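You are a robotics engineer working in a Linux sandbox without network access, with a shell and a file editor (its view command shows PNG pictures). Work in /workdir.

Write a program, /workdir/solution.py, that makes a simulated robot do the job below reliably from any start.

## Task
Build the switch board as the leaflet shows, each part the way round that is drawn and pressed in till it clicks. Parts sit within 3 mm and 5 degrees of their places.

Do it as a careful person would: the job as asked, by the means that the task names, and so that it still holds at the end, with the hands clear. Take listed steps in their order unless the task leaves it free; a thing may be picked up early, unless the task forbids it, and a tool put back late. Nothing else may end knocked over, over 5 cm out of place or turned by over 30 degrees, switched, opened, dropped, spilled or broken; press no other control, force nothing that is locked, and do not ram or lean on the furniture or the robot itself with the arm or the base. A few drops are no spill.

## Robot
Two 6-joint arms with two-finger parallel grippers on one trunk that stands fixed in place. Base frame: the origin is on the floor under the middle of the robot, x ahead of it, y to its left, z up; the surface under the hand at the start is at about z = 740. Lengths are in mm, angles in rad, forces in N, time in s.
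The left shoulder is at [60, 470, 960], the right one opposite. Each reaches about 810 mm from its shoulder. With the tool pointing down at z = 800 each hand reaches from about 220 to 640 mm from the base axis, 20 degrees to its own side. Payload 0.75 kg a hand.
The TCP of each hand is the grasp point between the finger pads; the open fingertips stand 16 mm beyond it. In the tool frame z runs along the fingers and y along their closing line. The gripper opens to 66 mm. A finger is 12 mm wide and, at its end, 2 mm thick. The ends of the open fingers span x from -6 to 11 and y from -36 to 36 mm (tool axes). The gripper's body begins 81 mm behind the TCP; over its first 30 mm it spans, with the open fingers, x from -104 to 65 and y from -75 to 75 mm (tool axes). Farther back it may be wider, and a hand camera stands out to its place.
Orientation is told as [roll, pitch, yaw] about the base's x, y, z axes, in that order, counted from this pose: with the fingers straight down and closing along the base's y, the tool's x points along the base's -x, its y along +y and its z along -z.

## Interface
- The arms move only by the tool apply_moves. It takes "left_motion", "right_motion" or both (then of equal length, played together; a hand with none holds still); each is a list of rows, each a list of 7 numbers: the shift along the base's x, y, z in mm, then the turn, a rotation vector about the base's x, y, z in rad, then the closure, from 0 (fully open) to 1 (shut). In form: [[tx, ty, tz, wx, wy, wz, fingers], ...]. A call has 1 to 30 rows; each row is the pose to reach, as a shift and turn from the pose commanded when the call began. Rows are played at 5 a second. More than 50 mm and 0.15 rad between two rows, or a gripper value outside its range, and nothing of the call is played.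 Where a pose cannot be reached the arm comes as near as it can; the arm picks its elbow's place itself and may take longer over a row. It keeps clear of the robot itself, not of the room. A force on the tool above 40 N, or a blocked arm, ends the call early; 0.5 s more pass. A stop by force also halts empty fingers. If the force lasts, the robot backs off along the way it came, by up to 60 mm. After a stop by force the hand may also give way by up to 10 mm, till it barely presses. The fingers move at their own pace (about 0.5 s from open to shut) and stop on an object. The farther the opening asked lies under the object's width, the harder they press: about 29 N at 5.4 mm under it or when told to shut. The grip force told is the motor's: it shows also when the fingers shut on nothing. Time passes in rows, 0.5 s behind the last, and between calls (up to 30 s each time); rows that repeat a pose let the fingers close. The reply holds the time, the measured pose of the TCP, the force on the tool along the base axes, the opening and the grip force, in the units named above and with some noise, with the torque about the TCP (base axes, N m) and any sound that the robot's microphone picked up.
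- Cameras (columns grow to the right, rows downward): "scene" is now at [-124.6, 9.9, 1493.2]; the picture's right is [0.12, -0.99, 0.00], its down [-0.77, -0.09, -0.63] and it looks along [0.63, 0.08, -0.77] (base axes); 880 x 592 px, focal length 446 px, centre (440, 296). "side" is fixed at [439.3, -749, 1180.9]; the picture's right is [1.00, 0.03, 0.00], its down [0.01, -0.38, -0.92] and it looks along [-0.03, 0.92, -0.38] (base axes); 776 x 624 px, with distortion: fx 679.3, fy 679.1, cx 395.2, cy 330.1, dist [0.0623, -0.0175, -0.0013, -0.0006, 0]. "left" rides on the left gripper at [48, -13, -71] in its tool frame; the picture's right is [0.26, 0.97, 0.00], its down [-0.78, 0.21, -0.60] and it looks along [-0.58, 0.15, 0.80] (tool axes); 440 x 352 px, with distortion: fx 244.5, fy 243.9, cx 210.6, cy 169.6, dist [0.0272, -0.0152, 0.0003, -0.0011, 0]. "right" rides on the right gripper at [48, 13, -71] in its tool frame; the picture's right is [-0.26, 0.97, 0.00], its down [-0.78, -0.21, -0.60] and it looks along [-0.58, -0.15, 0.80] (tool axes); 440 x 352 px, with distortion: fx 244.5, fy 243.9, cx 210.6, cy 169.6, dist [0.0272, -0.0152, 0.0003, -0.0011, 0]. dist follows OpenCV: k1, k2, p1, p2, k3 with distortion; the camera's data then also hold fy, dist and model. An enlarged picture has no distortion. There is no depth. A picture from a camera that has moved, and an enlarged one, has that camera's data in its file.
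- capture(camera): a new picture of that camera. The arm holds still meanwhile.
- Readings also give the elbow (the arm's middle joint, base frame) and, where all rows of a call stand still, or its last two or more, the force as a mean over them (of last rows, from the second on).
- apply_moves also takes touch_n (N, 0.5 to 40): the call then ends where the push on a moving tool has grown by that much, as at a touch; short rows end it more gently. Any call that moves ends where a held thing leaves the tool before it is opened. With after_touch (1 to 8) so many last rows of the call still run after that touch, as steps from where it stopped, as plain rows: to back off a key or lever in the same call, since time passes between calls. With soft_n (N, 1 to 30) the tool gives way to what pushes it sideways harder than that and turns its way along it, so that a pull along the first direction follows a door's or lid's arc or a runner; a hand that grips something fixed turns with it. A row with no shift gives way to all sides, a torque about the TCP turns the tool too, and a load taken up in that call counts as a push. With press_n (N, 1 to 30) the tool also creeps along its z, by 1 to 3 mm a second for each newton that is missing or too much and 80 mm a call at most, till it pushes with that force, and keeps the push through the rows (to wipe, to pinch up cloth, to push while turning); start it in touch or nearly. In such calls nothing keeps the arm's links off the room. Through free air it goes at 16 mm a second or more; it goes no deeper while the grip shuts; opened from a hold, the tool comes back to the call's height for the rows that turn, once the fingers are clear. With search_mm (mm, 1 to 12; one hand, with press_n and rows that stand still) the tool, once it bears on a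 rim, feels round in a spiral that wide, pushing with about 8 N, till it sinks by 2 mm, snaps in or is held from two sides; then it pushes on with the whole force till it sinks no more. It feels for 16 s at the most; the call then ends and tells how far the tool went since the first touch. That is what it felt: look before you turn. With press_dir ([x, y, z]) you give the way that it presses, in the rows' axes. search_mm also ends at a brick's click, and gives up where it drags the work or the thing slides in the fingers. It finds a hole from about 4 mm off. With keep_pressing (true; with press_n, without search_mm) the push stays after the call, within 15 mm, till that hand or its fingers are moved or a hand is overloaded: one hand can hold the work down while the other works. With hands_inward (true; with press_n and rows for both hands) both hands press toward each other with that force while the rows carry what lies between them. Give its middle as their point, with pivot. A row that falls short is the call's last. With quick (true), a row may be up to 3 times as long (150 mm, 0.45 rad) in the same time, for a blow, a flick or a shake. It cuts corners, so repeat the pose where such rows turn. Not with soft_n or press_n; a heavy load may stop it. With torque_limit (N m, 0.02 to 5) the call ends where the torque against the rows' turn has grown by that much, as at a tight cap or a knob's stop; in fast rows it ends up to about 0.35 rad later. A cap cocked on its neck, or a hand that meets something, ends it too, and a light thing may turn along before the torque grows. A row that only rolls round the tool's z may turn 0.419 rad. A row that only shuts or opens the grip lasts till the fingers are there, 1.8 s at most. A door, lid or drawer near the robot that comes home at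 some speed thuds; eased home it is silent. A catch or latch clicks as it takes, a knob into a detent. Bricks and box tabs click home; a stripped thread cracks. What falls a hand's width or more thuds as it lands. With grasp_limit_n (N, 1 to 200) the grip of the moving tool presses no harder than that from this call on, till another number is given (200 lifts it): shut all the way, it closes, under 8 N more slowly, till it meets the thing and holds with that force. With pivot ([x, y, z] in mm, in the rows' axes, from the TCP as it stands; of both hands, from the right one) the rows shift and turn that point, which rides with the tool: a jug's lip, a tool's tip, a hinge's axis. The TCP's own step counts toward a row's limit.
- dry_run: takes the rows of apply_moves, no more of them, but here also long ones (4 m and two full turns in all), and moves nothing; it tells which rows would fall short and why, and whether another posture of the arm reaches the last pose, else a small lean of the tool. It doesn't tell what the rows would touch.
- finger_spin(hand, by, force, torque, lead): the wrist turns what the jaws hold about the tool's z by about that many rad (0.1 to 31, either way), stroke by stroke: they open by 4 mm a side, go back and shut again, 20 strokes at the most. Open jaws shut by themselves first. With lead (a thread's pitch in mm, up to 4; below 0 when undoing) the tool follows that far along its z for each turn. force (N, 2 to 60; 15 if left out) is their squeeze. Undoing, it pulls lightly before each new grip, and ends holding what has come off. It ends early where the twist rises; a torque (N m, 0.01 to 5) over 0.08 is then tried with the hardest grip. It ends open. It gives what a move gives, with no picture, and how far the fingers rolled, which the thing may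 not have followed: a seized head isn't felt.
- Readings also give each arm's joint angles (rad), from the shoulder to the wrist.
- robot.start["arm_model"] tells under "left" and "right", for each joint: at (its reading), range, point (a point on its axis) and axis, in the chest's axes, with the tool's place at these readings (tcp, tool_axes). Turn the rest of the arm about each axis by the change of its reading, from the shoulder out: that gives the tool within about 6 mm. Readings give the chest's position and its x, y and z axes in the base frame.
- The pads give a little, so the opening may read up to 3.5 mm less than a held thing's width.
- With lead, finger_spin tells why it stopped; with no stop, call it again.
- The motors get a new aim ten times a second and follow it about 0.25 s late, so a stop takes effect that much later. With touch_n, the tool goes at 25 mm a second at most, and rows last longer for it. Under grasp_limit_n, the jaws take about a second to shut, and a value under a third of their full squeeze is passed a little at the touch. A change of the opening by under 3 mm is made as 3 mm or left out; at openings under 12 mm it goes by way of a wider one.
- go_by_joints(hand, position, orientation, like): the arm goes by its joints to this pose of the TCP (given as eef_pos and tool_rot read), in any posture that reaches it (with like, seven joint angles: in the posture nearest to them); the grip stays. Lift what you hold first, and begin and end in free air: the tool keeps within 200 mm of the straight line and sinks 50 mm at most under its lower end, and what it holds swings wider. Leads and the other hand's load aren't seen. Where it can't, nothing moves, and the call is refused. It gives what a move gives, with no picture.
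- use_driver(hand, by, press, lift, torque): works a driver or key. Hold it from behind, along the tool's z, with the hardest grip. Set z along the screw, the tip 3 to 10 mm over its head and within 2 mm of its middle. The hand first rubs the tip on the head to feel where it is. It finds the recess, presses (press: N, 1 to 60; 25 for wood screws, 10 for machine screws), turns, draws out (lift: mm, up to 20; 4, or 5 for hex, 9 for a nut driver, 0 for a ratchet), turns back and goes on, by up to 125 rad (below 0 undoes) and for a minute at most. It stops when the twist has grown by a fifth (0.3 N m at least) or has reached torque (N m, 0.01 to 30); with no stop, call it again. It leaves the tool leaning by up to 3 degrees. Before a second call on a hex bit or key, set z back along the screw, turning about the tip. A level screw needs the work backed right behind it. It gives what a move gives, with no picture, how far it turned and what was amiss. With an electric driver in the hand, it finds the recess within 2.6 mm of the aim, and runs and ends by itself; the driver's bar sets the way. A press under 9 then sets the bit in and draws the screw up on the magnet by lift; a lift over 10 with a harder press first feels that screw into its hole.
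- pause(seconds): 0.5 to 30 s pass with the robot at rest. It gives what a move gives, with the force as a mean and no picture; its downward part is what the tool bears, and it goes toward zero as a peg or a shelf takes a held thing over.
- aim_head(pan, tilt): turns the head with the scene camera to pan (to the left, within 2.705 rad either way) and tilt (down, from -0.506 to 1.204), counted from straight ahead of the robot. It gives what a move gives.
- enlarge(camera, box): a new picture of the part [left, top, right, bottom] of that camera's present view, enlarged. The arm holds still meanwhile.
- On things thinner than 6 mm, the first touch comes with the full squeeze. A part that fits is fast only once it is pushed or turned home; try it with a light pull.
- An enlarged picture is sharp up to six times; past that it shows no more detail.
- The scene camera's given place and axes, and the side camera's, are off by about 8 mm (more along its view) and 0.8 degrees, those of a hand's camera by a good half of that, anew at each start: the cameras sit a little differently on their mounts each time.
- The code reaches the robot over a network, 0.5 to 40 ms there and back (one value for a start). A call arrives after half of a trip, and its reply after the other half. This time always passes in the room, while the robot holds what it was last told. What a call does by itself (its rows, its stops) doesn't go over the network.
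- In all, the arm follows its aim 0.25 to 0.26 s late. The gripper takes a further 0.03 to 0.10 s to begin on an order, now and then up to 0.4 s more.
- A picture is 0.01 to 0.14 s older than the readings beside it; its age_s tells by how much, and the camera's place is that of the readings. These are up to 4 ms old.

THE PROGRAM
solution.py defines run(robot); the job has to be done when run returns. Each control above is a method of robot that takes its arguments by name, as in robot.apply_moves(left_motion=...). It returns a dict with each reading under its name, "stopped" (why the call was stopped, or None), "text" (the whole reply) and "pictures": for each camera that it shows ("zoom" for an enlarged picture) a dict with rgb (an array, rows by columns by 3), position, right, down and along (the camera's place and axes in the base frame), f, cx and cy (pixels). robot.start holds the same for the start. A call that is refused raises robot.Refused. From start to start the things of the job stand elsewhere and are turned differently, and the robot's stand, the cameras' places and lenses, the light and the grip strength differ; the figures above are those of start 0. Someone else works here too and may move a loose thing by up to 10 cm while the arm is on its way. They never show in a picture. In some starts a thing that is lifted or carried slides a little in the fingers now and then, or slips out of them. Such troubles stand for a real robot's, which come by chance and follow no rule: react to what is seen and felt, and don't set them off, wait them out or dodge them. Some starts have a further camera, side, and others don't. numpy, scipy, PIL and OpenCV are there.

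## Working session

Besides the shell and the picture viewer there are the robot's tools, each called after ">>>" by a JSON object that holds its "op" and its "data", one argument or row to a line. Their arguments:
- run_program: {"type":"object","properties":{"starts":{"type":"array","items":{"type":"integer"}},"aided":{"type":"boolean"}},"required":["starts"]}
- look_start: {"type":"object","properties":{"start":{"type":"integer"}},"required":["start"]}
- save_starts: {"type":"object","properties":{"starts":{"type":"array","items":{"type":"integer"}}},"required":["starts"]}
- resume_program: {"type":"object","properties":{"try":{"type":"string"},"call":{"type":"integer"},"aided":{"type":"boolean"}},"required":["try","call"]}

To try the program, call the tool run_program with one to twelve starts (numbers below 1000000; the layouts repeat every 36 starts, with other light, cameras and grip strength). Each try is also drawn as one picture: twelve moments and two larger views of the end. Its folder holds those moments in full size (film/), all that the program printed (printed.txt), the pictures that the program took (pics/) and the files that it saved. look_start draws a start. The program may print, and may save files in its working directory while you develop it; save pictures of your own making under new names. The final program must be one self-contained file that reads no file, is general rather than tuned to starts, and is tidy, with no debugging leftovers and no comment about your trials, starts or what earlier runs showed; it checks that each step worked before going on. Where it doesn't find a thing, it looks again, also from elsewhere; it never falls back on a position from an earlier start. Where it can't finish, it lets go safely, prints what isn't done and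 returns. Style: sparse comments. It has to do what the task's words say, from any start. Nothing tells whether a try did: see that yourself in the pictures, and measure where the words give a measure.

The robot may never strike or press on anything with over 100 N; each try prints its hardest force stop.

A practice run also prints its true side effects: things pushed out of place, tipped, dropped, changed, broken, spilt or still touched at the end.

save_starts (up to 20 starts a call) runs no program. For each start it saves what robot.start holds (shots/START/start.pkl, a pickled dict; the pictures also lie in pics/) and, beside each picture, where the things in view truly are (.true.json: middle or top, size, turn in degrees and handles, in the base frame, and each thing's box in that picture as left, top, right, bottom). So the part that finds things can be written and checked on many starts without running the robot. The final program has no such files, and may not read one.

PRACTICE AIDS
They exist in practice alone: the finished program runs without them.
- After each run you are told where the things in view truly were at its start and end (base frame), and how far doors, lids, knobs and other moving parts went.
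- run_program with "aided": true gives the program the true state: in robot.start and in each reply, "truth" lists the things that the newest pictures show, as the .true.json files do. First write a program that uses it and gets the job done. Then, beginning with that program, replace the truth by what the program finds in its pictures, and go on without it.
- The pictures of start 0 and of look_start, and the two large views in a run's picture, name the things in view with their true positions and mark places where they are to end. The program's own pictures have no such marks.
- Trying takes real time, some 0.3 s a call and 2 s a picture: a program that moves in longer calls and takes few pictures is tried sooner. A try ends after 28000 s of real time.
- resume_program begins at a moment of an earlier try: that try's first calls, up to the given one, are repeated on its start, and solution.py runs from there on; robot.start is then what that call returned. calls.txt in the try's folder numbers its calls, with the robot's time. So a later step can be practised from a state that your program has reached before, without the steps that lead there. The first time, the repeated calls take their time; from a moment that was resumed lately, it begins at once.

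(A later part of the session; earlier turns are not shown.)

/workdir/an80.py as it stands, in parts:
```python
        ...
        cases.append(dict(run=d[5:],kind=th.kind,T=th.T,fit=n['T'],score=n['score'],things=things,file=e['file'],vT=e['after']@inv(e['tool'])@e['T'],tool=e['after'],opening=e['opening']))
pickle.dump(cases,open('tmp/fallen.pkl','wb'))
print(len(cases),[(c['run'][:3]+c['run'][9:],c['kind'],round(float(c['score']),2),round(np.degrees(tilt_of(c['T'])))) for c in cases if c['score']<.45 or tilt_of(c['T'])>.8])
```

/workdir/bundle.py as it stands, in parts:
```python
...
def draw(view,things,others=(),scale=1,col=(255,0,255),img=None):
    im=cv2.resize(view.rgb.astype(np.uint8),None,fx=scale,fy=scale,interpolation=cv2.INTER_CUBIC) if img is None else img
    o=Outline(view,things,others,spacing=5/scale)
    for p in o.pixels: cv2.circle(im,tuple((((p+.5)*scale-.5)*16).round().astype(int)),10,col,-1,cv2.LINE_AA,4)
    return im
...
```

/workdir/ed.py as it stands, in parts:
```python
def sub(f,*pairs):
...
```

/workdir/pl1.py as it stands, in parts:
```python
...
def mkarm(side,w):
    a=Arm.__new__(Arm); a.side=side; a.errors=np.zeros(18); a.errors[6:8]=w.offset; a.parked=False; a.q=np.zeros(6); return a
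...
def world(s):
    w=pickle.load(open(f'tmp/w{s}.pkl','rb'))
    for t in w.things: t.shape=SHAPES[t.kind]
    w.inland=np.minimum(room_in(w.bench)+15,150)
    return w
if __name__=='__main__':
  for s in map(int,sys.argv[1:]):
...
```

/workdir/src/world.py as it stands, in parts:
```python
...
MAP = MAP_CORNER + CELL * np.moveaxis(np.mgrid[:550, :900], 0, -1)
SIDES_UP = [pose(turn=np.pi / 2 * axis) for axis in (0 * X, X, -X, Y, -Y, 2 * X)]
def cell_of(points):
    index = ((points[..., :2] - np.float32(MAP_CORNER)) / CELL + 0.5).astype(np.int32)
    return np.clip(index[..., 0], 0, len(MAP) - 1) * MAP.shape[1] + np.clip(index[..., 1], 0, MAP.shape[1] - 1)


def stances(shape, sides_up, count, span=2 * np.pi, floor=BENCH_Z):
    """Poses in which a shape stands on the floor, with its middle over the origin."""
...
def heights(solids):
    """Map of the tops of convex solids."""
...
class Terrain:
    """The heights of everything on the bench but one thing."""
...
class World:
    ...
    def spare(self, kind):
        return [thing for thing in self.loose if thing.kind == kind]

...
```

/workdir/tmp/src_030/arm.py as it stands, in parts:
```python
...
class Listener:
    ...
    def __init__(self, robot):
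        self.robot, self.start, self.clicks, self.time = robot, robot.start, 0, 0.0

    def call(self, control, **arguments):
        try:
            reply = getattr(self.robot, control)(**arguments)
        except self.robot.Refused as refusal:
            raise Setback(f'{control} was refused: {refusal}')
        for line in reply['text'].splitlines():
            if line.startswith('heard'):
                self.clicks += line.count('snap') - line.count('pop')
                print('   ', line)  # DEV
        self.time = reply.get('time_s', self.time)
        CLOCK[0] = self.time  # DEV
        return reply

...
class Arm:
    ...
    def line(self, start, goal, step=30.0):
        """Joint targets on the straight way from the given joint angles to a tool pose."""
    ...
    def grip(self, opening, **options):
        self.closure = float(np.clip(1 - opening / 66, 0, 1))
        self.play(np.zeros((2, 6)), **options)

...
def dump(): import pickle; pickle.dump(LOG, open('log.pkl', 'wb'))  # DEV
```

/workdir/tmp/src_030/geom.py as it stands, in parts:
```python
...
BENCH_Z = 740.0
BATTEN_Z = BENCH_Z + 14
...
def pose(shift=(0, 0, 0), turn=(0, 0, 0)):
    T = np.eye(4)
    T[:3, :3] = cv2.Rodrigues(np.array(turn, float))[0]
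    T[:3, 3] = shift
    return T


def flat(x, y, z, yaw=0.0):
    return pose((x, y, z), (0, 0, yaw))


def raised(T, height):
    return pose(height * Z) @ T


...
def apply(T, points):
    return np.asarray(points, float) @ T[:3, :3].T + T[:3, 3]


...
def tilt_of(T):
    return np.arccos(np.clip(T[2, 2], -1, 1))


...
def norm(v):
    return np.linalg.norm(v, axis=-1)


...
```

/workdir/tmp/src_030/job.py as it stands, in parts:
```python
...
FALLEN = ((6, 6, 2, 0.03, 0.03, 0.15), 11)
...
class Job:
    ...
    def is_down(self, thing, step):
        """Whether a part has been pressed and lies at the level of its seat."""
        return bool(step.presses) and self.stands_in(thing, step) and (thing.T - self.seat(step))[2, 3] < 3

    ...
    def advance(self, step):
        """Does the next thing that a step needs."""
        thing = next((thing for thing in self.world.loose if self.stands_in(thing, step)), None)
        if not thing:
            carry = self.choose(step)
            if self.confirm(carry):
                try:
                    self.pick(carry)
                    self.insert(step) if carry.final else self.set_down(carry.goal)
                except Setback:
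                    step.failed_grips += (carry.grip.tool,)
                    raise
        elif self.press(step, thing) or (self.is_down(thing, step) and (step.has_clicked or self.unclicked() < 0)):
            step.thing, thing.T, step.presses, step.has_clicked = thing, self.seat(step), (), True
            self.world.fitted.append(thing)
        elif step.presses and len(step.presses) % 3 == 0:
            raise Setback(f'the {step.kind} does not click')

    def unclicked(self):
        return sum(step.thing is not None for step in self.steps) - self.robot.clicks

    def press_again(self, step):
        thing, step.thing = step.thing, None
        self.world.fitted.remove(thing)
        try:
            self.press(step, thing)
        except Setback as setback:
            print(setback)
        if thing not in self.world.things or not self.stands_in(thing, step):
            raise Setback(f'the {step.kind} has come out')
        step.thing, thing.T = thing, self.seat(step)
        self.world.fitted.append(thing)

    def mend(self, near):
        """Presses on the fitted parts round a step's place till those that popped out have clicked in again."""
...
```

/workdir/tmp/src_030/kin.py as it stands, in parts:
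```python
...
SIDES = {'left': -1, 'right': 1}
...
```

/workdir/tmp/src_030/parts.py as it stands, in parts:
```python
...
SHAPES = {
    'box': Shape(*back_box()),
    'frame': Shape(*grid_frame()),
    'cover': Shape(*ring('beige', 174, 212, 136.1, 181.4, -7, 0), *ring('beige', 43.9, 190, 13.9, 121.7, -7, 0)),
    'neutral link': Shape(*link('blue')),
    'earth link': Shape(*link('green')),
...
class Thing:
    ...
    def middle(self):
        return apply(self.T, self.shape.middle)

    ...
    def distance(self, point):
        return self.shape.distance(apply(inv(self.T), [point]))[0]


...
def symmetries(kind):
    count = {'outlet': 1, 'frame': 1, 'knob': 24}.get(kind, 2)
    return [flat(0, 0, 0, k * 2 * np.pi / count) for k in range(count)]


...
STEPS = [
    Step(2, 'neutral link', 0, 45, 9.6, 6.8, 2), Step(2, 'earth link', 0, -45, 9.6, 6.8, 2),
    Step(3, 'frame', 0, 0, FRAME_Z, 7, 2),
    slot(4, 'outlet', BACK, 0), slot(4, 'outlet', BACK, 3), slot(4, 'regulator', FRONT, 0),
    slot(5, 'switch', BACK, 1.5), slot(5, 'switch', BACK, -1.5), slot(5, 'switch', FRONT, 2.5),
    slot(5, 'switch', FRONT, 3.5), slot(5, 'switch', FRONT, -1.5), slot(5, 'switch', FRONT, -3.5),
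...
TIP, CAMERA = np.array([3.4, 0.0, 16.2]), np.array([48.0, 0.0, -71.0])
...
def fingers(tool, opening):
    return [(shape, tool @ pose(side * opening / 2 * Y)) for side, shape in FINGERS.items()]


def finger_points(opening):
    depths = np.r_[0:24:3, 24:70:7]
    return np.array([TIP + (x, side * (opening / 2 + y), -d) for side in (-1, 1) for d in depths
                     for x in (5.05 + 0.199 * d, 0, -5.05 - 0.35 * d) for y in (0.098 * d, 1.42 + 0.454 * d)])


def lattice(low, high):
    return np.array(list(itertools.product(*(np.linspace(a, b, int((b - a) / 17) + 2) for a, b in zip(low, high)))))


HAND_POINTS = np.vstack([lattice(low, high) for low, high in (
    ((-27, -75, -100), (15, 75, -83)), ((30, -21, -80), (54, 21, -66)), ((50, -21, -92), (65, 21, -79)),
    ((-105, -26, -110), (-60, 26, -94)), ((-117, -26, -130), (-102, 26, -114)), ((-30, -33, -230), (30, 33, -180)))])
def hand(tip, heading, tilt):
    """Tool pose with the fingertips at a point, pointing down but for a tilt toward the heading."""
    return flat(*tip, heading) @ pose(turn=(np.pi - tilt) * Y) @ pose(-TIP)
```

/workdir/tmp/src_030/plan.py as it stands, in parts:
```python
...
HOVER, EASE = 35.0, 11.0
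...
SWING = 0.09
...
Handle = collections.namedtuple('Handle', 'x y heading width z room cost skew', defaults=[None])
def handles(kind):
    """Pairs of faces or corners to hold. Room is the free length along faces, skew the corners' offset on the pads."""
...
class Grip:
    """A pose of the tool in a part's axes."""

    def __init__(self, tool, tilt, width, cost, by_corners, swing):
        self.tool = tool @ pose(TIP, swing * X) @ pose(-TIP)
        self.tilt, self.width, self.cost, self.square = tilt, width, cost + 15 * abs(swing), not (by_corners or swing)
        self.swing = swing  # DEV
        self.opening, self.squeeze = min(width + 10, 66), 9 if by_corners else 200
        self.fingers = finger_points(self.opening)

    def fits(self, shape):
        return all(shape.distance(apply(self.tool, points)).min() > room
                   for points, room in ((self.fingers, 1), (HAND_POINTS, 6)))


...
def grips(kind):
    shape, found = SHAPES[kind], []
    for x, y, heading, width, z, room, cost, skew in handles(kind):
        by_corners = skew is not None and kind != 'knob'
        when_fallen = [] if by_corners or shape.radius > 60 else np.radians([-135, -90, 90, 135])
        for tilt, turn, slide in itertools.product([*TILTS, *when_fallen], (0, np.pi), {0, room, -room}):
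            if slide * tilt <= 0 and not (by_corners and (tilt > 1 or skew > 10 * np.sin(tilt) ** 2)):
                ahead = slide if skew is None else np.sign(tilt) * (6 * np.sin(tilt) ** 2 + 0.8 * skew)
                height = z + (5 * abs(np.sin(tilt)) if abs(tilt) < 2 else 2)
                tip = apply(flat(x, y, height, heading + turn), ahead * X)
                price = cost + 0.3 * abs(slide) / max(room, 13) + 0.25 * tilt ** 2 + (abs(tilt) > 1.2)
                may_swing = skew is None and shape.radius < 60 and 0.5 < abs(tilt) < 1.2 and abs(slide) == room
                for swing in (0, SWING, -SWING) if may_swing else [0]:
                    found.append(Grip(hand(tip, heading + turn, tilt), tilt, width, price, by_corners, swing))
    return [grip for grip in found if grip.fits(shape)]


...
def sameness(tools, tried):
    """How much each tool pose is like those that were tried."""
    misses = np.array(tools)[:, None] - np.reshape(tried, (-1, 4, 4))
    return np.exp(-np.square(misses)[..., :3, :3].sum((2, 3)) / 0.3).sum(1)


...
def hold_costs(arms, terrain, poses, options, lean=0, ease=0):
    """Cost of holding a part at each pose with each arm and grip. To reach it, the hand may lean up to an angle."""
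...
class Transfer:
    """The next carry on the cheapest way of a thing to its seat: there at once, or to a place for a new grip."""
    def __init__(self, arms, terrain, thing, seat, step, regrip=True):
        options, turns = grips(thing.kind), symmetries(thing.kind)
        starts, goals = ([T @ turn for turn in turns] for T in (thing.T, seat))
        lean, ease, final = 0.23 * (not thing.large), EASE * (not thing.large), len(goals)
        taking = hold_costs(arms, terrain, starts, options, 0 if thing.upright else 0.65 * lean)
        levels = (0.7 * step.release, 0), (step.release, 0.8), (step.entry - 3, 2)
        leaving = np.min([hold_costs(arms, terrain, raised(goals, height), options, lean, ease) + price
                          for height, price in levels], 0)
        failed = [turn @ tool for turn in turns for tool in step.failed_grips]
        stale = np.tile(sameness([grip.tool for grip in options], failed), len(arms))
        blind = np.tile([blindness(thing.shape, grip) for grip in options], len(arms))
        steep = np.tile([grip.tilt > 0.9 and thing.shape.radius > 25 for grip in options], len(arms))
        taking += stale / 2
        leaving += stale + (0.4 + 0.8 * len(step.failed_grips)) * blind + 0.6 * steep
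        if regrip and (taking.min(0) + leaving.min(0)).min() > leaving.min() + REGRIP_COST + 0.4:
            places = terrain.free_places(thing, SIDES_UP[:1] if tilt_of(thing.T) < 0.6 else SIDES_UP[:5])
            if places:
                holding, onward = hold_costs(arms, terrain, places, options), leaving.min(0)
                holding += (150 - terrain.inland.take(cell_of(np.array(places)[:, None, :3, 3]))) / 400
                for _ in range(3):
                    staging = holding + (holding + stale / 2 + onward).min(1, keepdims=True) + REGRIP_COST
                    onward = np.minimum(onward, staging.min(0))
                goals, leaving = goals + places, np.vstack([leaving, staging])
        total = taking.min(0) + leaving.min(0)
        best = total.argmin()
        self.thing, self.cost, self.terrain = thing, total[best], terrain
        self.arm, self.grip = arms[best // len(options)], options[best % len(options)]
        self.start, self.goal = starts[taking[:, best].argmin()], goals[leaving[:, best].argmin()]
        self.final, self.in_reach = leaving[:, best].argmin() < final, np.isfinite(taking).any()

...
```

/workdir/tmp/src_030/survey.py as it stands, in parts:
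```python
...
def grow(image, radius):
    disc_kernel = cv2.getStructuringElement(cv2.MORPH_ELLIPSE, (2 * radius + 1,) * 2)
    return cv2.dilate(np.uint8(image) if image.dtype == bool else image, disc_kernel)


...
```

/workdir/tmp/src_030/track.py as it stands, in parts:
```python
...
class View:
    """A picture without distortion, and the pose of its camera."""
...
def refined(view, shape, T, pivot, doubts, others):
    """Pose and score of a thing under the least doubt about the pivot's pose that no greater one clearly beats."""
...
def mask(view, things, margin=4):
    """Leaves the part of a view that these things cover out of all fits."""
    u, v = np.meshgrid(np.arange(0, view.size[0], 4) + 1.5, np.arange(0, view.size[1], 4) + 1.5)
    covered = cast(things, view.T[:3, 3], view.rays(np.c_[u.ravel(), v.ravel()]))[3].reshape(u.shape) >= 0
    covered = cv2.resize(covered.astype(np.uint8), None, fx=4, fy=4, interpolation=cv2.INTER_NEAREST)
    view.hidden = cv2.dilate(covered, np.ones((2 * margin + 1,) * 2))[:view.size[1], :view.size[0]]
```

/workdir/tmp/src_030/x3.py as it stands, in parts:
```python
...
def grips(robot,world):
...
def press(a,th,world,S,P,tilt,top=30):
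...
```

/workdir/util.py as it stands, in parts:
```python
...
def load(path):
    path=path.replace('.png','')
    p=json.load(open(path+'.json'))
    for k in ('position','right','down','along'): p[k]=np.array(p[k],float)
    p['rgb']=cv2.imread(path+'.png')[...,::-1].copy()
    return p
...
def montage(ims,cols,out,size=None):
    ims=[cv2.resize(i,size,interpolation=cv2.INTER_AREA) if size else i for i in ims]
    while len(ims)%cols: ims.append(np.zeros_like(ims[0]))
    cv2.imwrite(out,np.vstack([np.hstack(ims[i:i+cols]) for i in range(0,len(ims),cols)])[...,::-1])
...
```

```bash
cd /workdir; export OMP_NUM_THREADS=1 OPENBLAS_NUM_THREADS=1; cat > an81.py <<'E'
from lv import *
cases=[c for c in pickle.load(open('tmp/fallen.pkl','rb')) if c['score']<.45]
def setup(c):
    v=View(load(c['file'])); v.rgb*=np.clip(200/np.percentile(v.rgb[::4,::4],98),1,1.7); v.T=c['vT']; mask(v,fingers(c['tool'],c['opening']),2)
    return v,Thing(c['kind'],c['T']),[(SHAPES[k],T) for k,T in c['things']]
def variant(v,thing,others,reach,again):
    shape=thing.shape
    floor = apply(thing.T, shape.corners)[:, 2].min()
    ways = stances(shape, SIDES_UP, 12, floor=BENCH_Z if floor < BENCH_Z + 8 else floor)
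    ways = [flat(*thing.middle[:2], 0) @ T for T in ways]
    D=((reach/2, reach/2, 2, 0.03, 0.03, 0.2), reach)
    fits = [refined(v, shape, T, pose(apply(T, shape.middle)), [D], others) for T in ways]
    fits.sort(key=lambda f:-f[1])
    fits+= [refined(v, shape, T, pose(apply(T, shape.middle)), [FALLEN], others) for T,_ in fits[:again]]
    return max(fits,key=lambda f:f[1])
if __name__=='__main__':
  ims=[]; half=int(sys.argv[1])
  for c in cases[half::2]:
    v,th,others=setup(c); out=[]
    for reach,again in ((11,0),(30,0),(30,12)):
        t0=time.time(); T,s=variant(v,th,others,reach,again); out.append(f'{s:.2f} {norm(apply(T,th.shape.middle)-th.middle):.0f}mm {np.degrees(tilt_of(T)):.0f} {time.time()-t0:.0f}s')
    print(c['run'],c['kind'],round(c['score'],2),' | '.join(out),flush=True)
    im=cv2.resize(draw(v,[(th.shape,T)],others,1),(330,264)); cv2.putText(im,f"{c['kind']} {s:.2f}",(5,20),0,.6,(255,255,0),2); ims.append(im)
  pickle.dump(ims,open(f'tmp/ims{half}.pkl','wb'))
E
python3 an81.py 0 > tmp/a0.txt & python3 an81.py 1 > tmp/a1.txt; wait; cat tmp/a0.txt tmp/a1.txt; python3 -c "
from lv import *
montage(pickle.load(open('tmp/ims0.pkl','rb'))+pickle.load(open('tmp/ims1.pkl','rb')),5,'tmp/m.png')"
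```

```text
021_start41 fuse base 0.23 0.26 16mm 90 6s | 0.46 30mm 96 7s | 0.46 30mm 96 8s
021_start42 fuse base 0.25 0.39 6mm 93 15s | 0.37 15mm 176 14s | 0.40 11mm 100 16s
021_start44 regulator 0.18 0.25 12mm 90 5s | 0.58 30mm 180 7s | 0.58 30mm 180 7s
021_start44 switch 0.0 0.08 15mm 90 5s | 0.17 27mm 90 7s | 0.28 53mm 90 7s
023_start82 earth link 0.28 0.43 18mm 177 5s | 0.53 27mm 169 5s | 0.53 32mm 96 6s
023_start85 earth link 0.29 0.48 6mm 0 8s | 0.49 6mm 0 7s | 0.49 6mm 0 7s
024_start55 knob 0.12 0.32 4mm 88 3s | 0.26 19mm 90 5s | 0.26 19mm 90 4s
028_start132 knob 0.21 0.62 8mm 0 4s | 0.62 7mm 0 6s | 0.62 7mm 0 7s
030_start76 outlet 0.09 0.24 14mm 179 5s | 0.27 29mm 0 8s | 0.32 11mm 175 8s
021_start41 knob 0.19 0.36 12mm 92 11s | 0.45 41mm 93 11s | 0.47 46mm 93 11s
021_start44 regulator 0.16 0.30 12mm 1 6s | 0.31 11mm 2 7s | 0.31 11mm 2 8s
021_start44 regulator 0.13 0.28 7mm 94 5s | 0.27 7mm 95 6s | 0.28 15mm 2 7s
023_start67 earth link 0.23 0.45 10mm 90 5s | 0.42 9mm 90 7s | 0.53 8mm 176 8s
023_start82 earth link 0.41 0.50 11mm 91 4s | 0.52 11mm 90 5s | 0.55 31mm 98 7s
023_start85 earth link 0.11 0.42 8mm 1 4s | 0.41 8mm 1 6s | 0.42 8mm 1 8s
024_start55 knob 0.18 0.36 5mm 90 6s | 0.38 20mm 90 5s | 0.38 20mm 90 6s
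030_start76 outlet 0.09 0.22 14mm 89 6s | 0.30 36mm 92 7s | 0.31 34mm 92 7s
```

View /workdir/tmp/m.png

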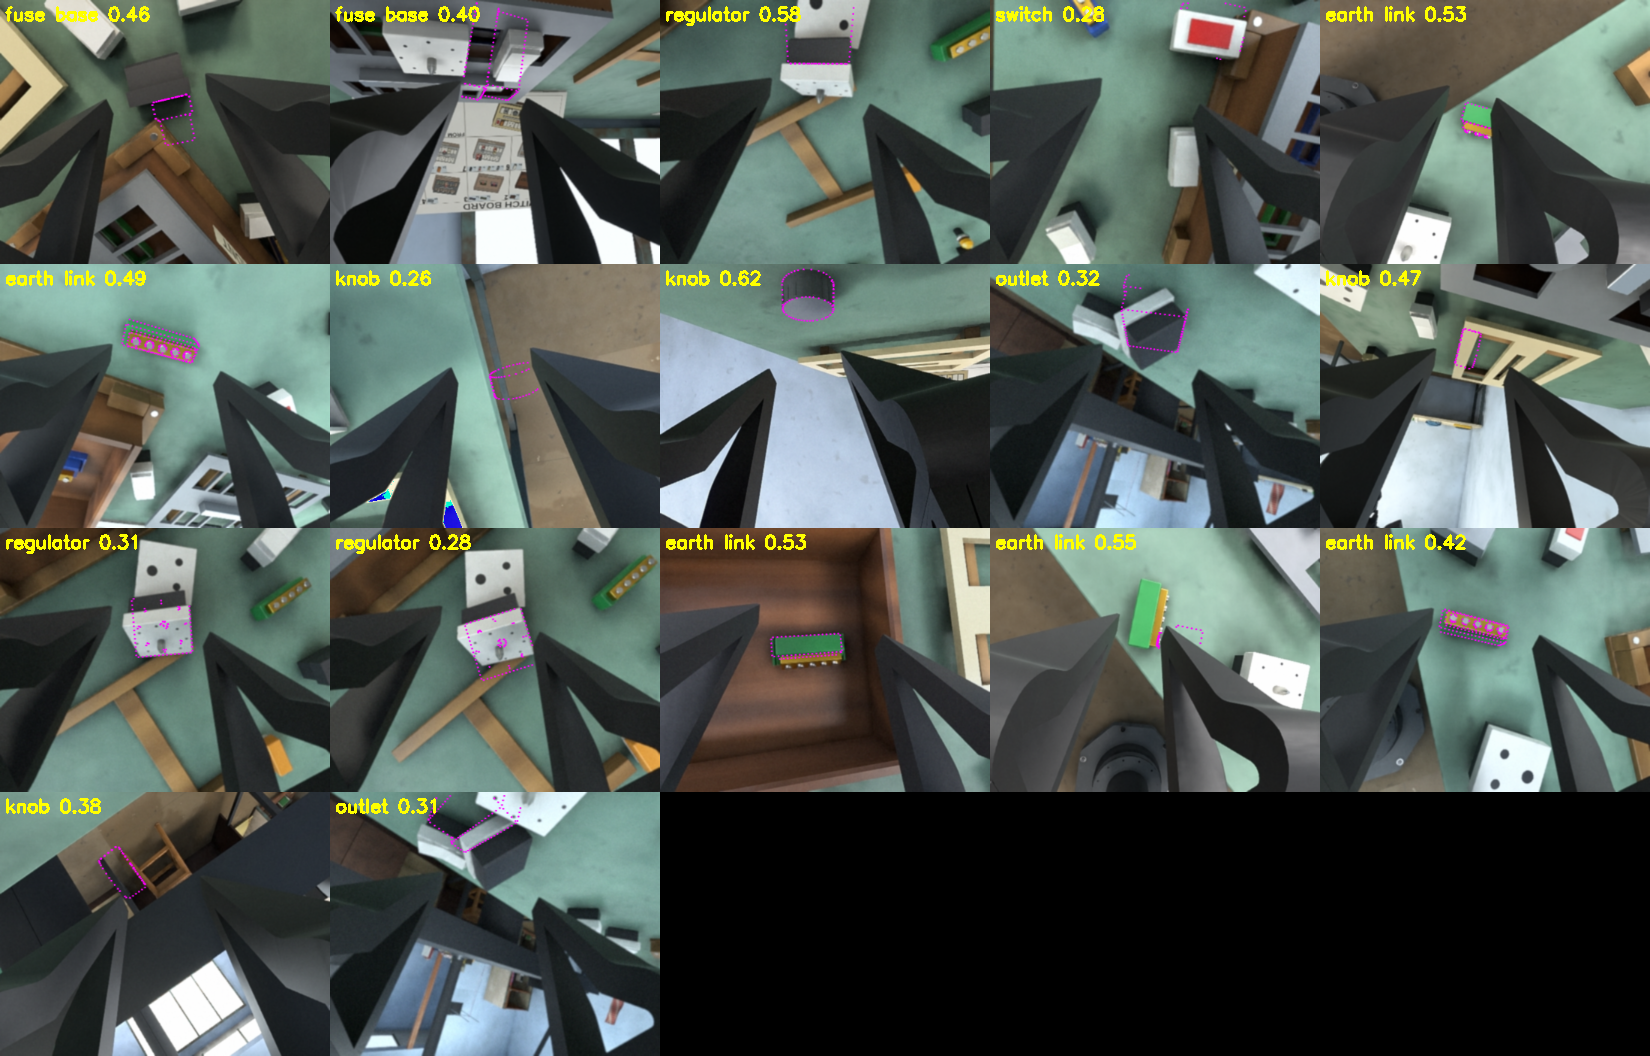

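```bash
cd /workdir; export OMP_NUM_THREADS=1 OPENBLAS_NUM_THREADS=1; cat pl1.py; cat ed.py; cat fake.py | head -70; ls tmp/*.pkl | head -5
```

```text
from bundle import *
from plan import *
import time
def mkarm(side,w):
    a=Arm.__new__(Arm); a.side=side; a.errors=np.zeros(18); a.errors[6:8]=w.offset; a.parked=False; a.q=np.zeros(6); return a
def describe(t):
    g=t.grip; T=t.goal@g.tool; q,sp=t.arm.solve(T); q0,sp0=t.arm.solve(t.start@g.tool)
    tilt=np.degrees(np.arccos(-g.tool[2,2]))*np.sign(-g.tool[2,0]+1e-9)
    return f"{t.arm.side[0]} {t.cost:.1f} w{g.width:.0f} t{tilt:.0f}{"~" if g.swing else ""} s{sp0:.0f},{sp:.0f}{'' if t.final else ' stage'}"
def world(s):
    w=pickle.load(open(f'tmp/w{s}.pkl','rb'))
    for t in w.things: t.shape=SHAPES[t.kind]
    w.inland=np.minimum(room_in(w.bench)+15,150)
    return w
if __name__=='__main__':
  for s in map(int,sys.argv[1:]):
    w=world(s); arms=[mkarm(k,w) for k in SIDES]; box=w.things[0]; t0=time.time(); n=0; out=''
    for st in STEPS:
        seat=box.T@st.place; c=[t for t in w.loose if t.kind==st.kind]
        if not c: continue
        th=min(c,key=lambda t:Transfer(arms,Terrain(w,t),t,seat,st,False).cost); d=[]
        for k in range(5):
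            t=Transfer(arms,Terrain(w,th),th,seat,st); n+=1; d.append(t); th.T=t.goal
            if t.final or not np.isfinite(t.cost): break
        th.T=seat
        try: a,tool,o=plan_press(arms,Terrain(w,th),st,seat); sp=a.solve(seat@tool)[1]; pr=f' P{np.degrees(np.arccos(-tool[2,2])):.0f} s{sp:.0f}'
        except Setback: sp,pr=-1,' NOPRESS'
        if d[-1].cost>2 or d[0].cost>4 or sp<20: out+=f'\n   {st.kind} {st.place[:2,3].round()}: '+' > '.join(map(describe,d))+pr
        w.fitted.append(th)
    print('==',s,(box.T[:2,3]-w.offset).round(),'carries',n,round(time.time()-t0),out,flush=True)
def sub(f,*pairs):
    f=f if '.' in f else f'/workdir/src/{f}.py'
    s=open(f).read()
    for a,b in zip(pairs[::2],pairs[1::2]):
        if isinstance(a,tuple):
            assert s.count(a[0])==1,(f,a[0],s.count(a[0]))
            i=s.index(a[0]); j=s.index(a[1],i+1); s=s[:i]+b+s[j:]
        else:
            assert s.count(a)==1,(f,a,s.count(a))
            s=s.replace(a,b)
    open(f,'w').write(s)
"""crude kinematic stand-in for code-path tests"""
from sv1 import *
from job import *
import job as J
class Fake:
    class Refused(Exception): pass
    def __init__(s,n):
        w=pickle.load(open(f'tmp/w{n}.pkl','rb')); [setattr(t,'shape',SHAPES[t.kind]) for t in w.things]; s.n=n; s.things=w.things; s.t=0; s.surveys=0; s.w=w
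        s.q={k:inverse(k,hand((330,-130*SIDES[k],1000),0,0),1.22)[0] for k in SIDES}; s.aim={k:q-Arm.give(s.arm(k),q)[0] for k,q in s.q.items()}; s.open={k:66. for k in SIDES}; s.held=None
        s.start=s.reply(); s.start['pictures']={k:s.render(s.cam(k),244,(440,352),(220,176)) for k in SIDES}; s.snapped=[s.things[0]]; s.hook=None
    def arm(s,k): a=Arm.__new__(Arm); a.side=k; return a
    def cam(s,k):
        M=np.eye(4); g=-SIDES[k]; M[:3,:3]=Rotation.from_matrix(np.c_[(.26*g,.97,0),(-.78,.21*g,-.6),(-.58,.15*g,.8)]).as_matrix(); M[:3,3]=(48,-13*g,-71); return forward(k,s.q[k])@M
    def reply(s,text='',stopped=None):
        r=dict(stopped=stopped,text=text,time_s=round(s.t,1))
        for k in SIDES:
            T=forward(k,s.q[k]); r[k+'_joint angles']=np.insert(s.q[k],2,0); r[k+'_eef_pos']=T[:3,3]; r[k+'_tool_rot']=Rotation.from_matrix((T@inv(DOWN))[:3,:3]).as_euler('xyz'); r[k+'_opening']=s.open[k]; r[k+'_contact_force']=[0,0,0]; r[k+'_grip_force']=0
        return r
    def render(s,T,f,size,c):
        p=dict(rgb=np.zeros((size[1],size[0],3),np.uint8),f=f,cx=c[0],cy=c[1],right=T[:3,0],down=T[:3,1],along=T[:3,2],position=T[:3,3]); v=View(p)
        im=np.tile(COLOURS[0].astype(np.uint8),(size[1]*2,size[0]*2,1)); zb=np.zeros(im.shape[:2],np.float32)
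        for sh,P in solids_of(s.things)+[x for k in SIDES for x in fingers(forward(k,s.q[k]),s.open[k])]:
            C=inv(T)@P
            for i,sol in enumerate(sh.solids):
                pc=apply(C,sol)
                if pc[:,2].min()<3: continue
                px=(v.project(apply(P,sol))+.5)*2-.5
                for j in range(sh.first[i],np.r_[sh.first,len(sh.planes)][i+1]):
                    n=C[:3,:3]@sh.planes[j,:3]; on=np.abs(sol@sh.planes[j,:3]+sh.planes[j,3])<.01; d=n@pc[on][0]
                    if d>-1e-3: continue
                    lo=np.clip(px[on].min(0).astype(int),0,np.array(size)*2); hi=np.clip(px[on].max(0).astype(int)+2,0,np.array(size)*2)
                    if (hi<=lo).any(): continue
                    u,w=np.meshgrid(*(np.arange(a,b,dtype=np.float32) for a,b in zip(lo,hi)),sparse=True); h=cv2.convexHull(np.float32(px[on]))[:,0]; m=True
                    for a,b in zip(h,np.roll(h,-1,0)): m=m&((b[0]-a[0])*(w-a[1])-(b[1]-a[1])*(u-a[0])>=0)
                    iz=(n[0]*((u+.5)/2-c[0])/f+n[1]*((w+.5)/2-c[1])/f+n[2])/d; Zb=zb[lo[1]:hi[1],lo[0]:hi[0]]; m=m&(iz>Zb); Zb[m]=iz[m]
                    im[lo[1]:hi[1],lo[0]:hi[0]][m]=shaded(sh.paints[[j]],(P[:3,:3]@sh.planes[j,:3])[None])[0]
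        p['rgb']=cv2.resize(im,size,interpolation=cv2.INTER_AREA); return p
    def head(s): T=np.eye(4); c,n=np.cos(.9),np.sin(.9); T[:3]=np.c_[(0,-1,0),(-n,0,-c),(c,0,-n),(-125,0,1493)]; return T
    def aim_head(s,**k): return s.reply()
    def capture(s,camera): return dict(s.reply(),pictures=dict(scene=s.render(s.head(),446,(880,592),(440,296))))
    def enlarge(s,camera,box):
        T,f,size,c=(s.head(),446,(880,592),(440,296)) if camera=='scene' else (s.cam(camera),244,(440,352),(220,176)); k=size[0]/(box[2]-box[0])
        return dict(s.reply(),pictures=dict(zoom=s.render(T,f*k,size,((c[0]-box[0])*k,(c[1]-box[1])*k))))
    def apply_moves(s,left_motion=None,right_motion=None,**o):
        k='left' if left_motion else 'right'; rows=np.array(left_motion or right_motion); O=forward(k,s.aim[k]); a=s.arm(k); a.errors=np.zeros(18); text=''; assert len(rows)<=30
        for r in rows:
            T=pose(turn=r[3:6])@O; T[:3,3]=O[:3,3]+r[:3]; s.aim[k]=a.solve_near(T,s.aim[k]); sag,sl=a.give(s.aim[k]); sag,sl=a.give(s.aim[k]+sag); q=np.clip(s.q[k],s.aim[k]+sag-sl,s.aim[k]+sag+sl); s.t+=.2
            T=forward(k,q); P=apply(T,np.vstack([finger_points(s.open[k]),HAND_POINTS])); hit=[(t,t.shape.distance(apply(inv(t.T),P)).min()) for t in s.things if not(s.held and s.held[0] is t)]; t,d=min(hit,key=lambda h:h[1])
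            if TAG[0]=='press' and apply(T,TIP)[2]<apply(forward(k,s.q[k]),TIP)[2] and len(rows)<8 and (d<-.8 or s.touch):
                s.touch=s.touch or t
                if apply(T,TIP)[2]<apply(forward(k,s.q[k]),TIP)[2]-15 and s.touch not in s.snapped: s.snapped.append(s.touch); s.touch.T=raised(s.touch.T,-2); text='heard: snap'
            else:
                s.q[k]=q; s.touch=None
                if d<-1.3: print('!!! HIT',t.kind,round(d,1),TAG[0])
            if s.held and s.held[2]==k: s.held[0].T=T@s.held[1]
            want=66*(1-r[6])
            if s.held and s.held[2]==k:
                if want>s.open[k]:
                    t=s.held[0]; s.held=None; s.open[k]=want
                    for st in STEPS:
                        S=s.things[0].T@st.place; D=inv(S)@t.T
                        if st.kind==t.kind and norm(D[:2,3])<3: t.T=S@flat(0,0,2,yaw_of(D))
            else:
                was=s.open[k]+.1; s.open[k]=want
                if want==0 and 'grasp_limit_n' in o:
                    L=TIP+np.array([(x,y,-1) for x in(-5,0,5) for y in np.arange(-was/2,was/2,.25)])
                    for t in s.things:
                        ins=t.shape.distance(apply(inv(t.T)@T,L))<0
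                        if ins.any(): s.open[k]=np.ptp(L[ins,1])-1; s.held=(t,pose(-(L[ins,1].max()+L[ins,1].min())/2*Y)@inv(T)@t.T,k)
            if s.hook and s.hook(s,k): return s.reply('heard: thud','the held thing left the tool')
tmp/cal0.pkl
tmp/cases.pkl
tmp/err.pkl
tmp/fallen.pkl
tmp/g.pkl
```

```bash
cd /workdir; export OMP_NUM_THREADS=1 OPENBLAS_NUM_THREADS=1; cat > pl10.py <<'E'
from pl1 import *
import collections
def drops(s,n):
    rng=np.random.default_rng(s)
    for _ in range(n):
        w=world(s); box=w.things[0]; i=rng.choice([0,1]+list(range(3,18)))
        for st in STEPS[:i+1]:
            c=w.spare(st.kind)
            if not c: break
            th=c[rng.integers(len(c))]
            if st is not STEPS[i]:
                if st.kind=='frame':
                    w.clutter[grow(heights([apply(th.T,th.shape.corners)]),5)>BENCH_Z]=BENCH_Z; o=box.T[:2,3]+(25,300); D=np.abs(MAP-o)
                    w.clutter[((D[...,0]<78)&(abs(D[...,1]-65)<9))|((D[...,0]<11)&(D[...,1]<65))]=BATTEN_Z
                th.T=box.T@st.place; w.fitted.append(th)
        if not c: continue
        seat=box.T@st.place; ter=Terrain(w,th); side=rng.integers(6); u=rng.uniform(); pts=np.vstack([lattice(x.min(0),x.max(0)) for x in th.shape.solids])
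        for k in range(60):
            p=(th.T+(seat-th.T)*u)[:2,3]+rng.normal(0,15+k/2,2); T=flat(*p,0,rng.uniform(0,6.3))@stances(th.shape,[SIDES_UP[0],SIDES_UP[side]],1)[1]
            h=ter.height.take(cell_of(apply(T,pts))); on=(abs(p-box.T[:2,3])<(76,95)).all()
            if h.max()==BENCH_Z or (on and (np.ptp(h)<14)): th.T=raised(T,h.max()-BENCH_Z); yield w,th,st,seat,side,on; break
if __name__=='__main__':
  N=collections.Counter(); full=sys.argv[1]=='f'
  for s in range(int(sys.argv[2]),31,2):
    for w,th,st,seat,side,on in drops(s,int(sys.argv[3])):
        arms=[mkarm(k,w) for k in SIDES]; key=(['up','side','side','end','end','down'][side],'board' if on else 'bench'); t0=time.time(); p=th.middle[:2].round(); d=[]
        for k in range(5):
            t=Transfer(arms,Terrain(w,th),th,seat,st,full); d.append(t); th.T=t.goal
            if t.final or not np.isfinite(t.cost) or not full: break
        ok=(t.final and np.isfinite(t.cost)) if full else t.in_reach
        N[key+(bool(ok),)]+=1
        if full and (not ok or len(d)>3): print(s,st.kind,key,p,d[0].in_reach,' > '.join(map(describe,d)),round(time.time()-t0),flush=True)
  print({k[:2]:f'{N[k[:2]+(False,)]}/{N[k[:2]+(False,)]+N[k[:2]+(True,)]}' for k in sorted(N)})
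E
time (python3 pl10.py q 0 30 & python3 pl10.py q 1 30; wait)
```

```text
{('down', 'bench'): '6/38', ('down', 'board'): '7/30', ('end', 'bench'): '4/96', ('end', 'board'): '8/72', ('side', 'bench'): '7/92', ('side', 'board'): '1/46', ('up', 'bench'): '0/50', ('up', 'board'): '1/22'}
{('down', 'bench'): '5/52', ('down', 'board'): '5/20', ('end', 'bench'): '5/93', ('end', 'board'): '10/63', ('side', 'bench'): '10/103', ('side', 'board'): '2/64', ('up', 'bench'): '0/46', ('up', 'board'): '1/32'}
real	5m5.524s
user	9m54.653s
sys	0m2.429s
```

```bash
cd /workdir; export OMP_NUM_THREADS=1 OPENBLAS_NUM_THREADS=1; cat > pl11.py <<'E'
from pl10 import *
out=[]
for s in range(int(sys.argv[1]),31,2):
    for w,th,st,seat,side,on in drops(s,30):
        if th.upright: continue
        arms=[mkarm(k,w) for k in SIDES]; ter=Terrain(w,th); starts=[th.T@t for t in symmetries(th.kind)]
        G=[g for g in grips(th.kind) if min((S@g.tool)[2,2] for S in starts)<-.2]
        if not np.isfinite(hold_costs(arms,ter,starts,G)).any() and not np.isfinite(hold_costs(arms,ter,starts,G,.15)).any():
            out.append(dict(s=s,things=[(t.kind,t.T,t in w.fitted) for t in w.things],k=w.things.index(th),clutter=cv2.imencode('.png',np.uint16(w.clutter*10))[1],i=STEPS.index(st),side=side,on=on))
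pickle.dump(out,open(f'tmp/nogrip{sys.argv[1]}.pkl','wb')); print(len(out))
E
time (python3 pl11.py 0 & python3 pl11.py 1; wait)
cat > pl12.py <<'E'
from pl10 import *
def cases():
    for c in pickle.load(open('tmp/nogrip0.pkl','rb'))+pickle.load(open('tmp/nogrip1.pkl','rb')):
        w=world(c['s']); w.things=[Thing(k,T) for k,T,f in c['things']]; w.fitted=[t for t,(k,T,f) in zip(w.things,c['things']) if f]; w.clutter=cv2.imdecode(c['clutter'],-1)/10.
        yield c,w,w.things[c['k']],[mkarm(k,w) for k in SIDES]
@functools.cache
def extra(kind,what,room=10,swings=(0,)):
    sh=SHAPES[kind]; H=[(pose(),h) for h in handles(kind) if h.skew is None or kind=='knob']
    if what=='body':
        H=[(S,h._replace(width=39.2 if h.heading else h.width-3.6,z=6)) for S,h in H] if sh.high[2]>25 else []
    if what=='z':
        top={'regulator':28.4,'switch':30}.get(kind,sh.high[2]); H=[(pose((top+sh.low[2])/2*Z,np.pi/2*X),Handle(0,0,0,top-sh.low[2],-2,max(sh.high[0]-9,0),0))]
    out=[]
    for S,h in H:
        for tilt,turn,slide,sw in itertools.product(np.arange(-11,13)*np.pi/12,(0,np.pi),{0,h.room,-h.room},swings):
            if slide*tilt<=0:
                g=Grip(S@hand(apply(flat(0,0,h.z+2,h.heading+turn),slide*X),h.heading+turn,tilt),tilt,h.width,0,False,sw); g.opening=h.width+room; g.fingers=finger_points(g.opening)
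                if g.fits(sh) and (what!='body' or abs(tilt)>1.6): out.append(g)
    return out
if __name__=='__main__':
  V=[('cap',),('body',),('z',),('cap',5),('cap',10,(.2,-.2))]; R=[]
  for c,w,th,arms in cases():
    ter=Terrain(w,th); starts=[th.T@t for t in symmetries(th.kind)]; r=[]
    for v in V:
        G=[g for g in extra(th.kind,*v) if min((S@g.tool)[2,2] for S in starts)<-.2]
        r.append(bool(G) and np.isfinite(hold_costs(arms,ter,starts,G,.15)).any())
    R.append(r); print(c['s'],th.kind[:6],'ussEEd'[c['side']],'B' if c['on'] else '-',th.middle.round().astype(int),''.join('.x'[int(a)] for a in r),end=' | ' if len(R)%3 else '\n',flush=True)
  R=np.array(R); print('\n',len(R),R.sum(0),np.maximum.accumulate(R,1).sum(0))
E
time python3 pl12.py
```

```text
34
39
0 neon s B [559  93 818] xxxxx | 0 switch s - [547 466 751] .xxxx | 0 switch d - [413  73 755] xx.xx
4 outlet d - [ 453 -144  754] xx.x. | 6 switch s - [392  63 751] x..xx | 6 neon d B [545  96 822] xx.xx
6 aerial s - [433  -9 751] xxxxx | 6 switch d - [464 -33 756] xx.xx | 6 earth  E - [406 240 747] ..xxx
6 outlet d - [378 -38 754] xx.xx | 8 switch s - [498  61 751] ..x.. | 10 outlet E - [681 162 762] ..x..
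10 fuse c E B [642   6 826] ..x.. | 10 earth  E B [574 -40 763] ..... | 12 neutra d B [552  64 768] x..xx
12 earth  E B [535 -10 763] x.xx. | 14 switch d - [473 114 756] xx.xx | 14 neutra d B [552  55 761] .....
14 neutra E - [442 -41 747] ..xx. | 14 switch s - [480 -13 751] x.xxx | 16 aerial s - [587 224 751] ..x.x
18 switch s B [544 149 818] xxxxx | 20 earth  E B [512  -4 757] ..x.. | 20 outlet E - [686   7 762] .....
20 neutra E B [525  10 757] ..x.. | 22 neutra E B [510 -18 757] ..... | 22 neutra u B [500 -61 761] ...xx
22 earth  E B [508  16 757] ..... | 24 switch d B [612 158 823] xx.xx | 24 neon s - [692 472 751] ..xxx
26 neutra E - [469 -29 747] ..... | 26 switch s - [414 489 751] xxxxx | 28 earth  E B [531 -52 757] ..x..
28 earth  E B [551 -49 763] x.xxx | 30 switch s - [478 151 751] ..x.x | 30 switch E B [642  91 829] ..x..
30 switch s B [606 141 818] xx.xx | 30 switch s - [589 -52 751] ....x | 30 earth  d B [650 173 761] ...xx
1 neutra E B [446  78 757] ..... | 1 earth  E B [471  67 763] x..xx | 3 earth  d - [474 119 751] x..xx
3 fuse c E B [508  73 812] x.xxx | 3 earth  s B [485  -2 775] x.xxx | 5 switch E B [508  70 830] xxxxx
7 earth  E B [ 475 -280  757] ..x.. | 9 switch s - [387  71 751] ..x.x | 11 switch E B [498  68 818] xxxxx
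11 neutra d B [447  85 761] ...xx | 11 bell p s - [389  49 751] ..x.. | 13 neutra u B [550 -34 761] .....
13 switch s - [518 229 751] .xxxx | 13 switch d - [ 507 -122  756] xx.xx | 13 switch s - [541 181 751] xxxxx
13 neutra d B [558 -20 761] ..... | 15 fuse b s - [341 134 751] .xxxx | 17 switch E B [516  43 830] xxxxx
17 neutra d B [494  58 768] x..xx | 17 neon s - [439 218 751] ..x.. | 17 outlet d - [397 139 754] xx.x.
19 earth  d B [435 170 761] x..xx | 19 earth  E B [441 164 757] x.xxx | 19 switch d - [283 -78 756] xx.xx
21 neutra d - [ 436 -240  752] x..xx | 23 fuse c d B [611 176 816] x..xx | 25 fuse c E - [636 143 756] ..x.x
25 fuse c E - [621  85 756] ....x | 25 fuse c s - [617 127 747] ..... | 27 neutra d B [459  48 768] x..xx
27 earth  E - [610 152 747] ..x.. | 27 earth  E - [610 176 747] ..x.. | 27 neutra d B [448  -1 761] x..xx
29 outlet d - [422 -10 754] xx.x. | 
 73 [36 23 36 45 46] [36 39 58 61 63]
real	0m36.411s
user	1m8.329s
sys	0m1.530s

real	0m27.831s
user	0m27.630s
sys	0m0.187s
```

```bash
cd /workdir; export OMP_NUM_THREADS=1 OPENBLAS_NUM_THREADS=1; python3 - <<'E'
from ed import sub
sub('plan',
"def __init__(self, tool, tilt, width, cost, by_corners, swing):","def __init__(self, tool, tilt, width, cost, by_corners, swing, leeway=10):",
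"min(width + 10, 66)","min(width + leeway, 66)",
"""    def fits(self, shape):
        return all(shape.distance(apply(self.tool, points)).min() > room
                   for points, room in ((self.fingers, 1), (HAND_POINTS, 6)))
""","""    def fits(self, shape, opening):
        return all(shape.distance(apply(self.tool, points)).min() > room
                   for points, room in ((finger_points(opening), 1), (HAND_POINTS, 6)))
""",
"""    return [grip for grip in found if grip.fits(shape)]
""",'''    return [grip for grip in found if grip.fits(shape, grip.opening)]


def rescue_grips(thing):
    """Narrow grips from above on any pair of faces of a fallen part."""
    shape, pad = thing.shape, TIP + np.mgrid[-5:6:5, -30:30:0.25, -1:0].reshape(3, -1).T
    for side in [flat(0, 0, 0, k * np.pi / 2) for k in range(4)] + SIDES_UP[1:3]:
        room = (abs((shape.high - shape.middle) @ side[:3, :3]) - 6) * (1, 0, 1) * (thing.kind != 'knob')
        for tilt, *spot in itertools.product(np.arange(-12, 12) * np.pi / 12, *({0, r, -r} for r in room)):
            tool = pose(shape.middle) @ side @ hand(spot, 0, tilt)
            touched = pad[shape.distance(apply(tool, pad)) < 0, 1]
            if (thing.T @ tool)[2, 2] < -0.3 and len(touched) > 150:
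                tool, width = tool @ pose((touched.min() + touched.max()) / 2 * Y), np.ptp(touched)
                ways = [Grip(tool, tilt, width, 3 + norm(spot) / 30, False, swing, 6) for swing in (0, SWING, -SWING)]
                yield from ways * ways[0].fits(shape, width + 3)
''',
"""        lean, ease, final = 0.23 * (not thing.large), EASE * (not thing.large), len(goals)
""","""        lean, ease, final = 0.23 * (not thing.large), EASE * (not thing.large), len(goals)
        if regrip and not (thing.upright or thing.large):
            rescues = list(rescue_grips(thing))
            costs = hold_costs(arms, terrain, [thing.T], rescues).reshape(len(arms), -1).min(0)
            costs += sameness([grip.tool for grip in rescues], step.failed_grips)
            options = options + [rescues[k] for k in costs.argsort()[:16]]
""",
"SIDES_UP[:1] if tilt_of(thing.T) < 0.6 else SIDES_UP[:5])","SIDES_UP[:1 if tilt_of(thing.T) < 0.6 else 6])",
)
sub('arm',
"self.robot, self.start, self.clicks, self.time = robot, robot.start, 0, 0.0","self.robot, self.start, self.time = robot, robot.start, 0.0\n        self.clicks, self.fresh_click = 0, False",
"""                self.clicks += line.count('snap') - line.count('pop')
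""","""                self.clicks += line.count('snap') - line.count('pop')
                self.fresh_click |= 'snap' in line
""")
sub('job',
"""        elif self.press(step, thing) or (self.is_down(thing, step) and (step.has_clicked or self.unclicked() < 0)):
            step.thing, thing.T, step.presses, step.has_clicked = thing, self.seat(step), (), True
            self.world.fitted.append(thing)
""","""        elif self.press(step, thing) or (self.is_down(thing, step) and (step.has_clicked or self.robot.fresh_click)):
            step.presses, step.has_clicked = (), True
            self.count_in(step, thing)
""",
"""    def unclicked(self):""","""    def count_in(self, step, thing):
        step.thing, thing.T, self.robot.fresh_click = thing, self.seat(step), False
        self.world.fitted.append(thing)
        self.robot.fresh_click = self.unclicked() < 0

    def unclicked(self):""",
"""        step.thing, thing.T = thing, self.seat(step)
        self.world.fitted.append(thing)

    def mend""","""        self.count_in(step, thing)

    def mend""",
"step.thing, thing.T, self.robot.fresh_click = thing, self.seat(step), False","step.thing, thing.T = thing, self.seat(step)")
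E
sed -n 1,82p src/geom.py | grep -n "def \|return" | head -50; cat > pl13.py <<'E'
from pl12 import *
h=int(sys.argv[1]); n=0; bad=0
for j,(c,w,th,arms) in enumerate(cases()):
    if j%2!=h: continue
    G=list(rescue_grips(th)); t0=time.time(); r=np.isfinite(hold_costs(arms,Terrain(w,th),[th.T],G)).sum(); n+=1
    if not r: bad+=1; print(c['s'],th.kind,'ussEEd'[c['side']],c['on'],th.middle.round(),len(G),round(time.time()-t0,1))
print(bad,n)
E
time (python3 pl13.py 0 & python3 pl13.py 1; wait)
```

```text
26:def pose(shift=(0, 0, 0), turn=(0, 0, 0)):
30:    return T
33:def flat(x, y, z, yaw=0.0):
34:    return pose((x, y, z), (0, 0, yaw))
37:def raised(T, height):
38:    return pose(height * Z) @ T
41:def inv(T):
45:    return out
48:def apply(T, points):
49:    return np.asarray(points, float) @ T[:3, :3].T + T[:3, 3]
52:def apply_each(poses, points):
54:    return np.float32(points) @ poses[:, :3, :3].transpose(0, 2, 1) + poses[:, None, :3, 3]
57:def rotvec(T):
58:    return Rotation.from_matrix(T[:3, :3]).as_rotvec()
61:def twist(T):
62:    return np.r_[T[:3, 3], rotvec(T)]
65:def yaw_of(T):
66:    return np.arctan2(T[1, 0] - T[0, 1], T[0, 0] + T[1, 1])
69:def tilt_of(T):
70:    return np.arccos(np.clip(T[2, 2], -1, 1))
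73:def wrap(angle, period=2 * np.pi):
74:    return (angle + period / 2) % period - period / 2
77:def norm(v):
78:    return np.linalg.norm(v, axis=-1)
81:def unit(v):
82:    return v / np.maximum(norm(v), 1e-9)[..., None]
10 earth link E True [574. -40. 763.] 822 0.2
14 neutral link d True [552.  55. 761.] 756 0.2
20 outlet E False [686.   7. 762.] 885 0.2
1 neutral link E True [446.  78. 757.] 822 0.2
25 fuse carrier s False [617. 127. 747.] 972 0.2
5 36
13 neutral link u True [550. -34. 761.] 666 0.1
25 fuse carrier E False [621.  85. 756.] 723 0.2
2 37
real	0m48.740s
user	1m35.324s
sys	0m0.591s
```

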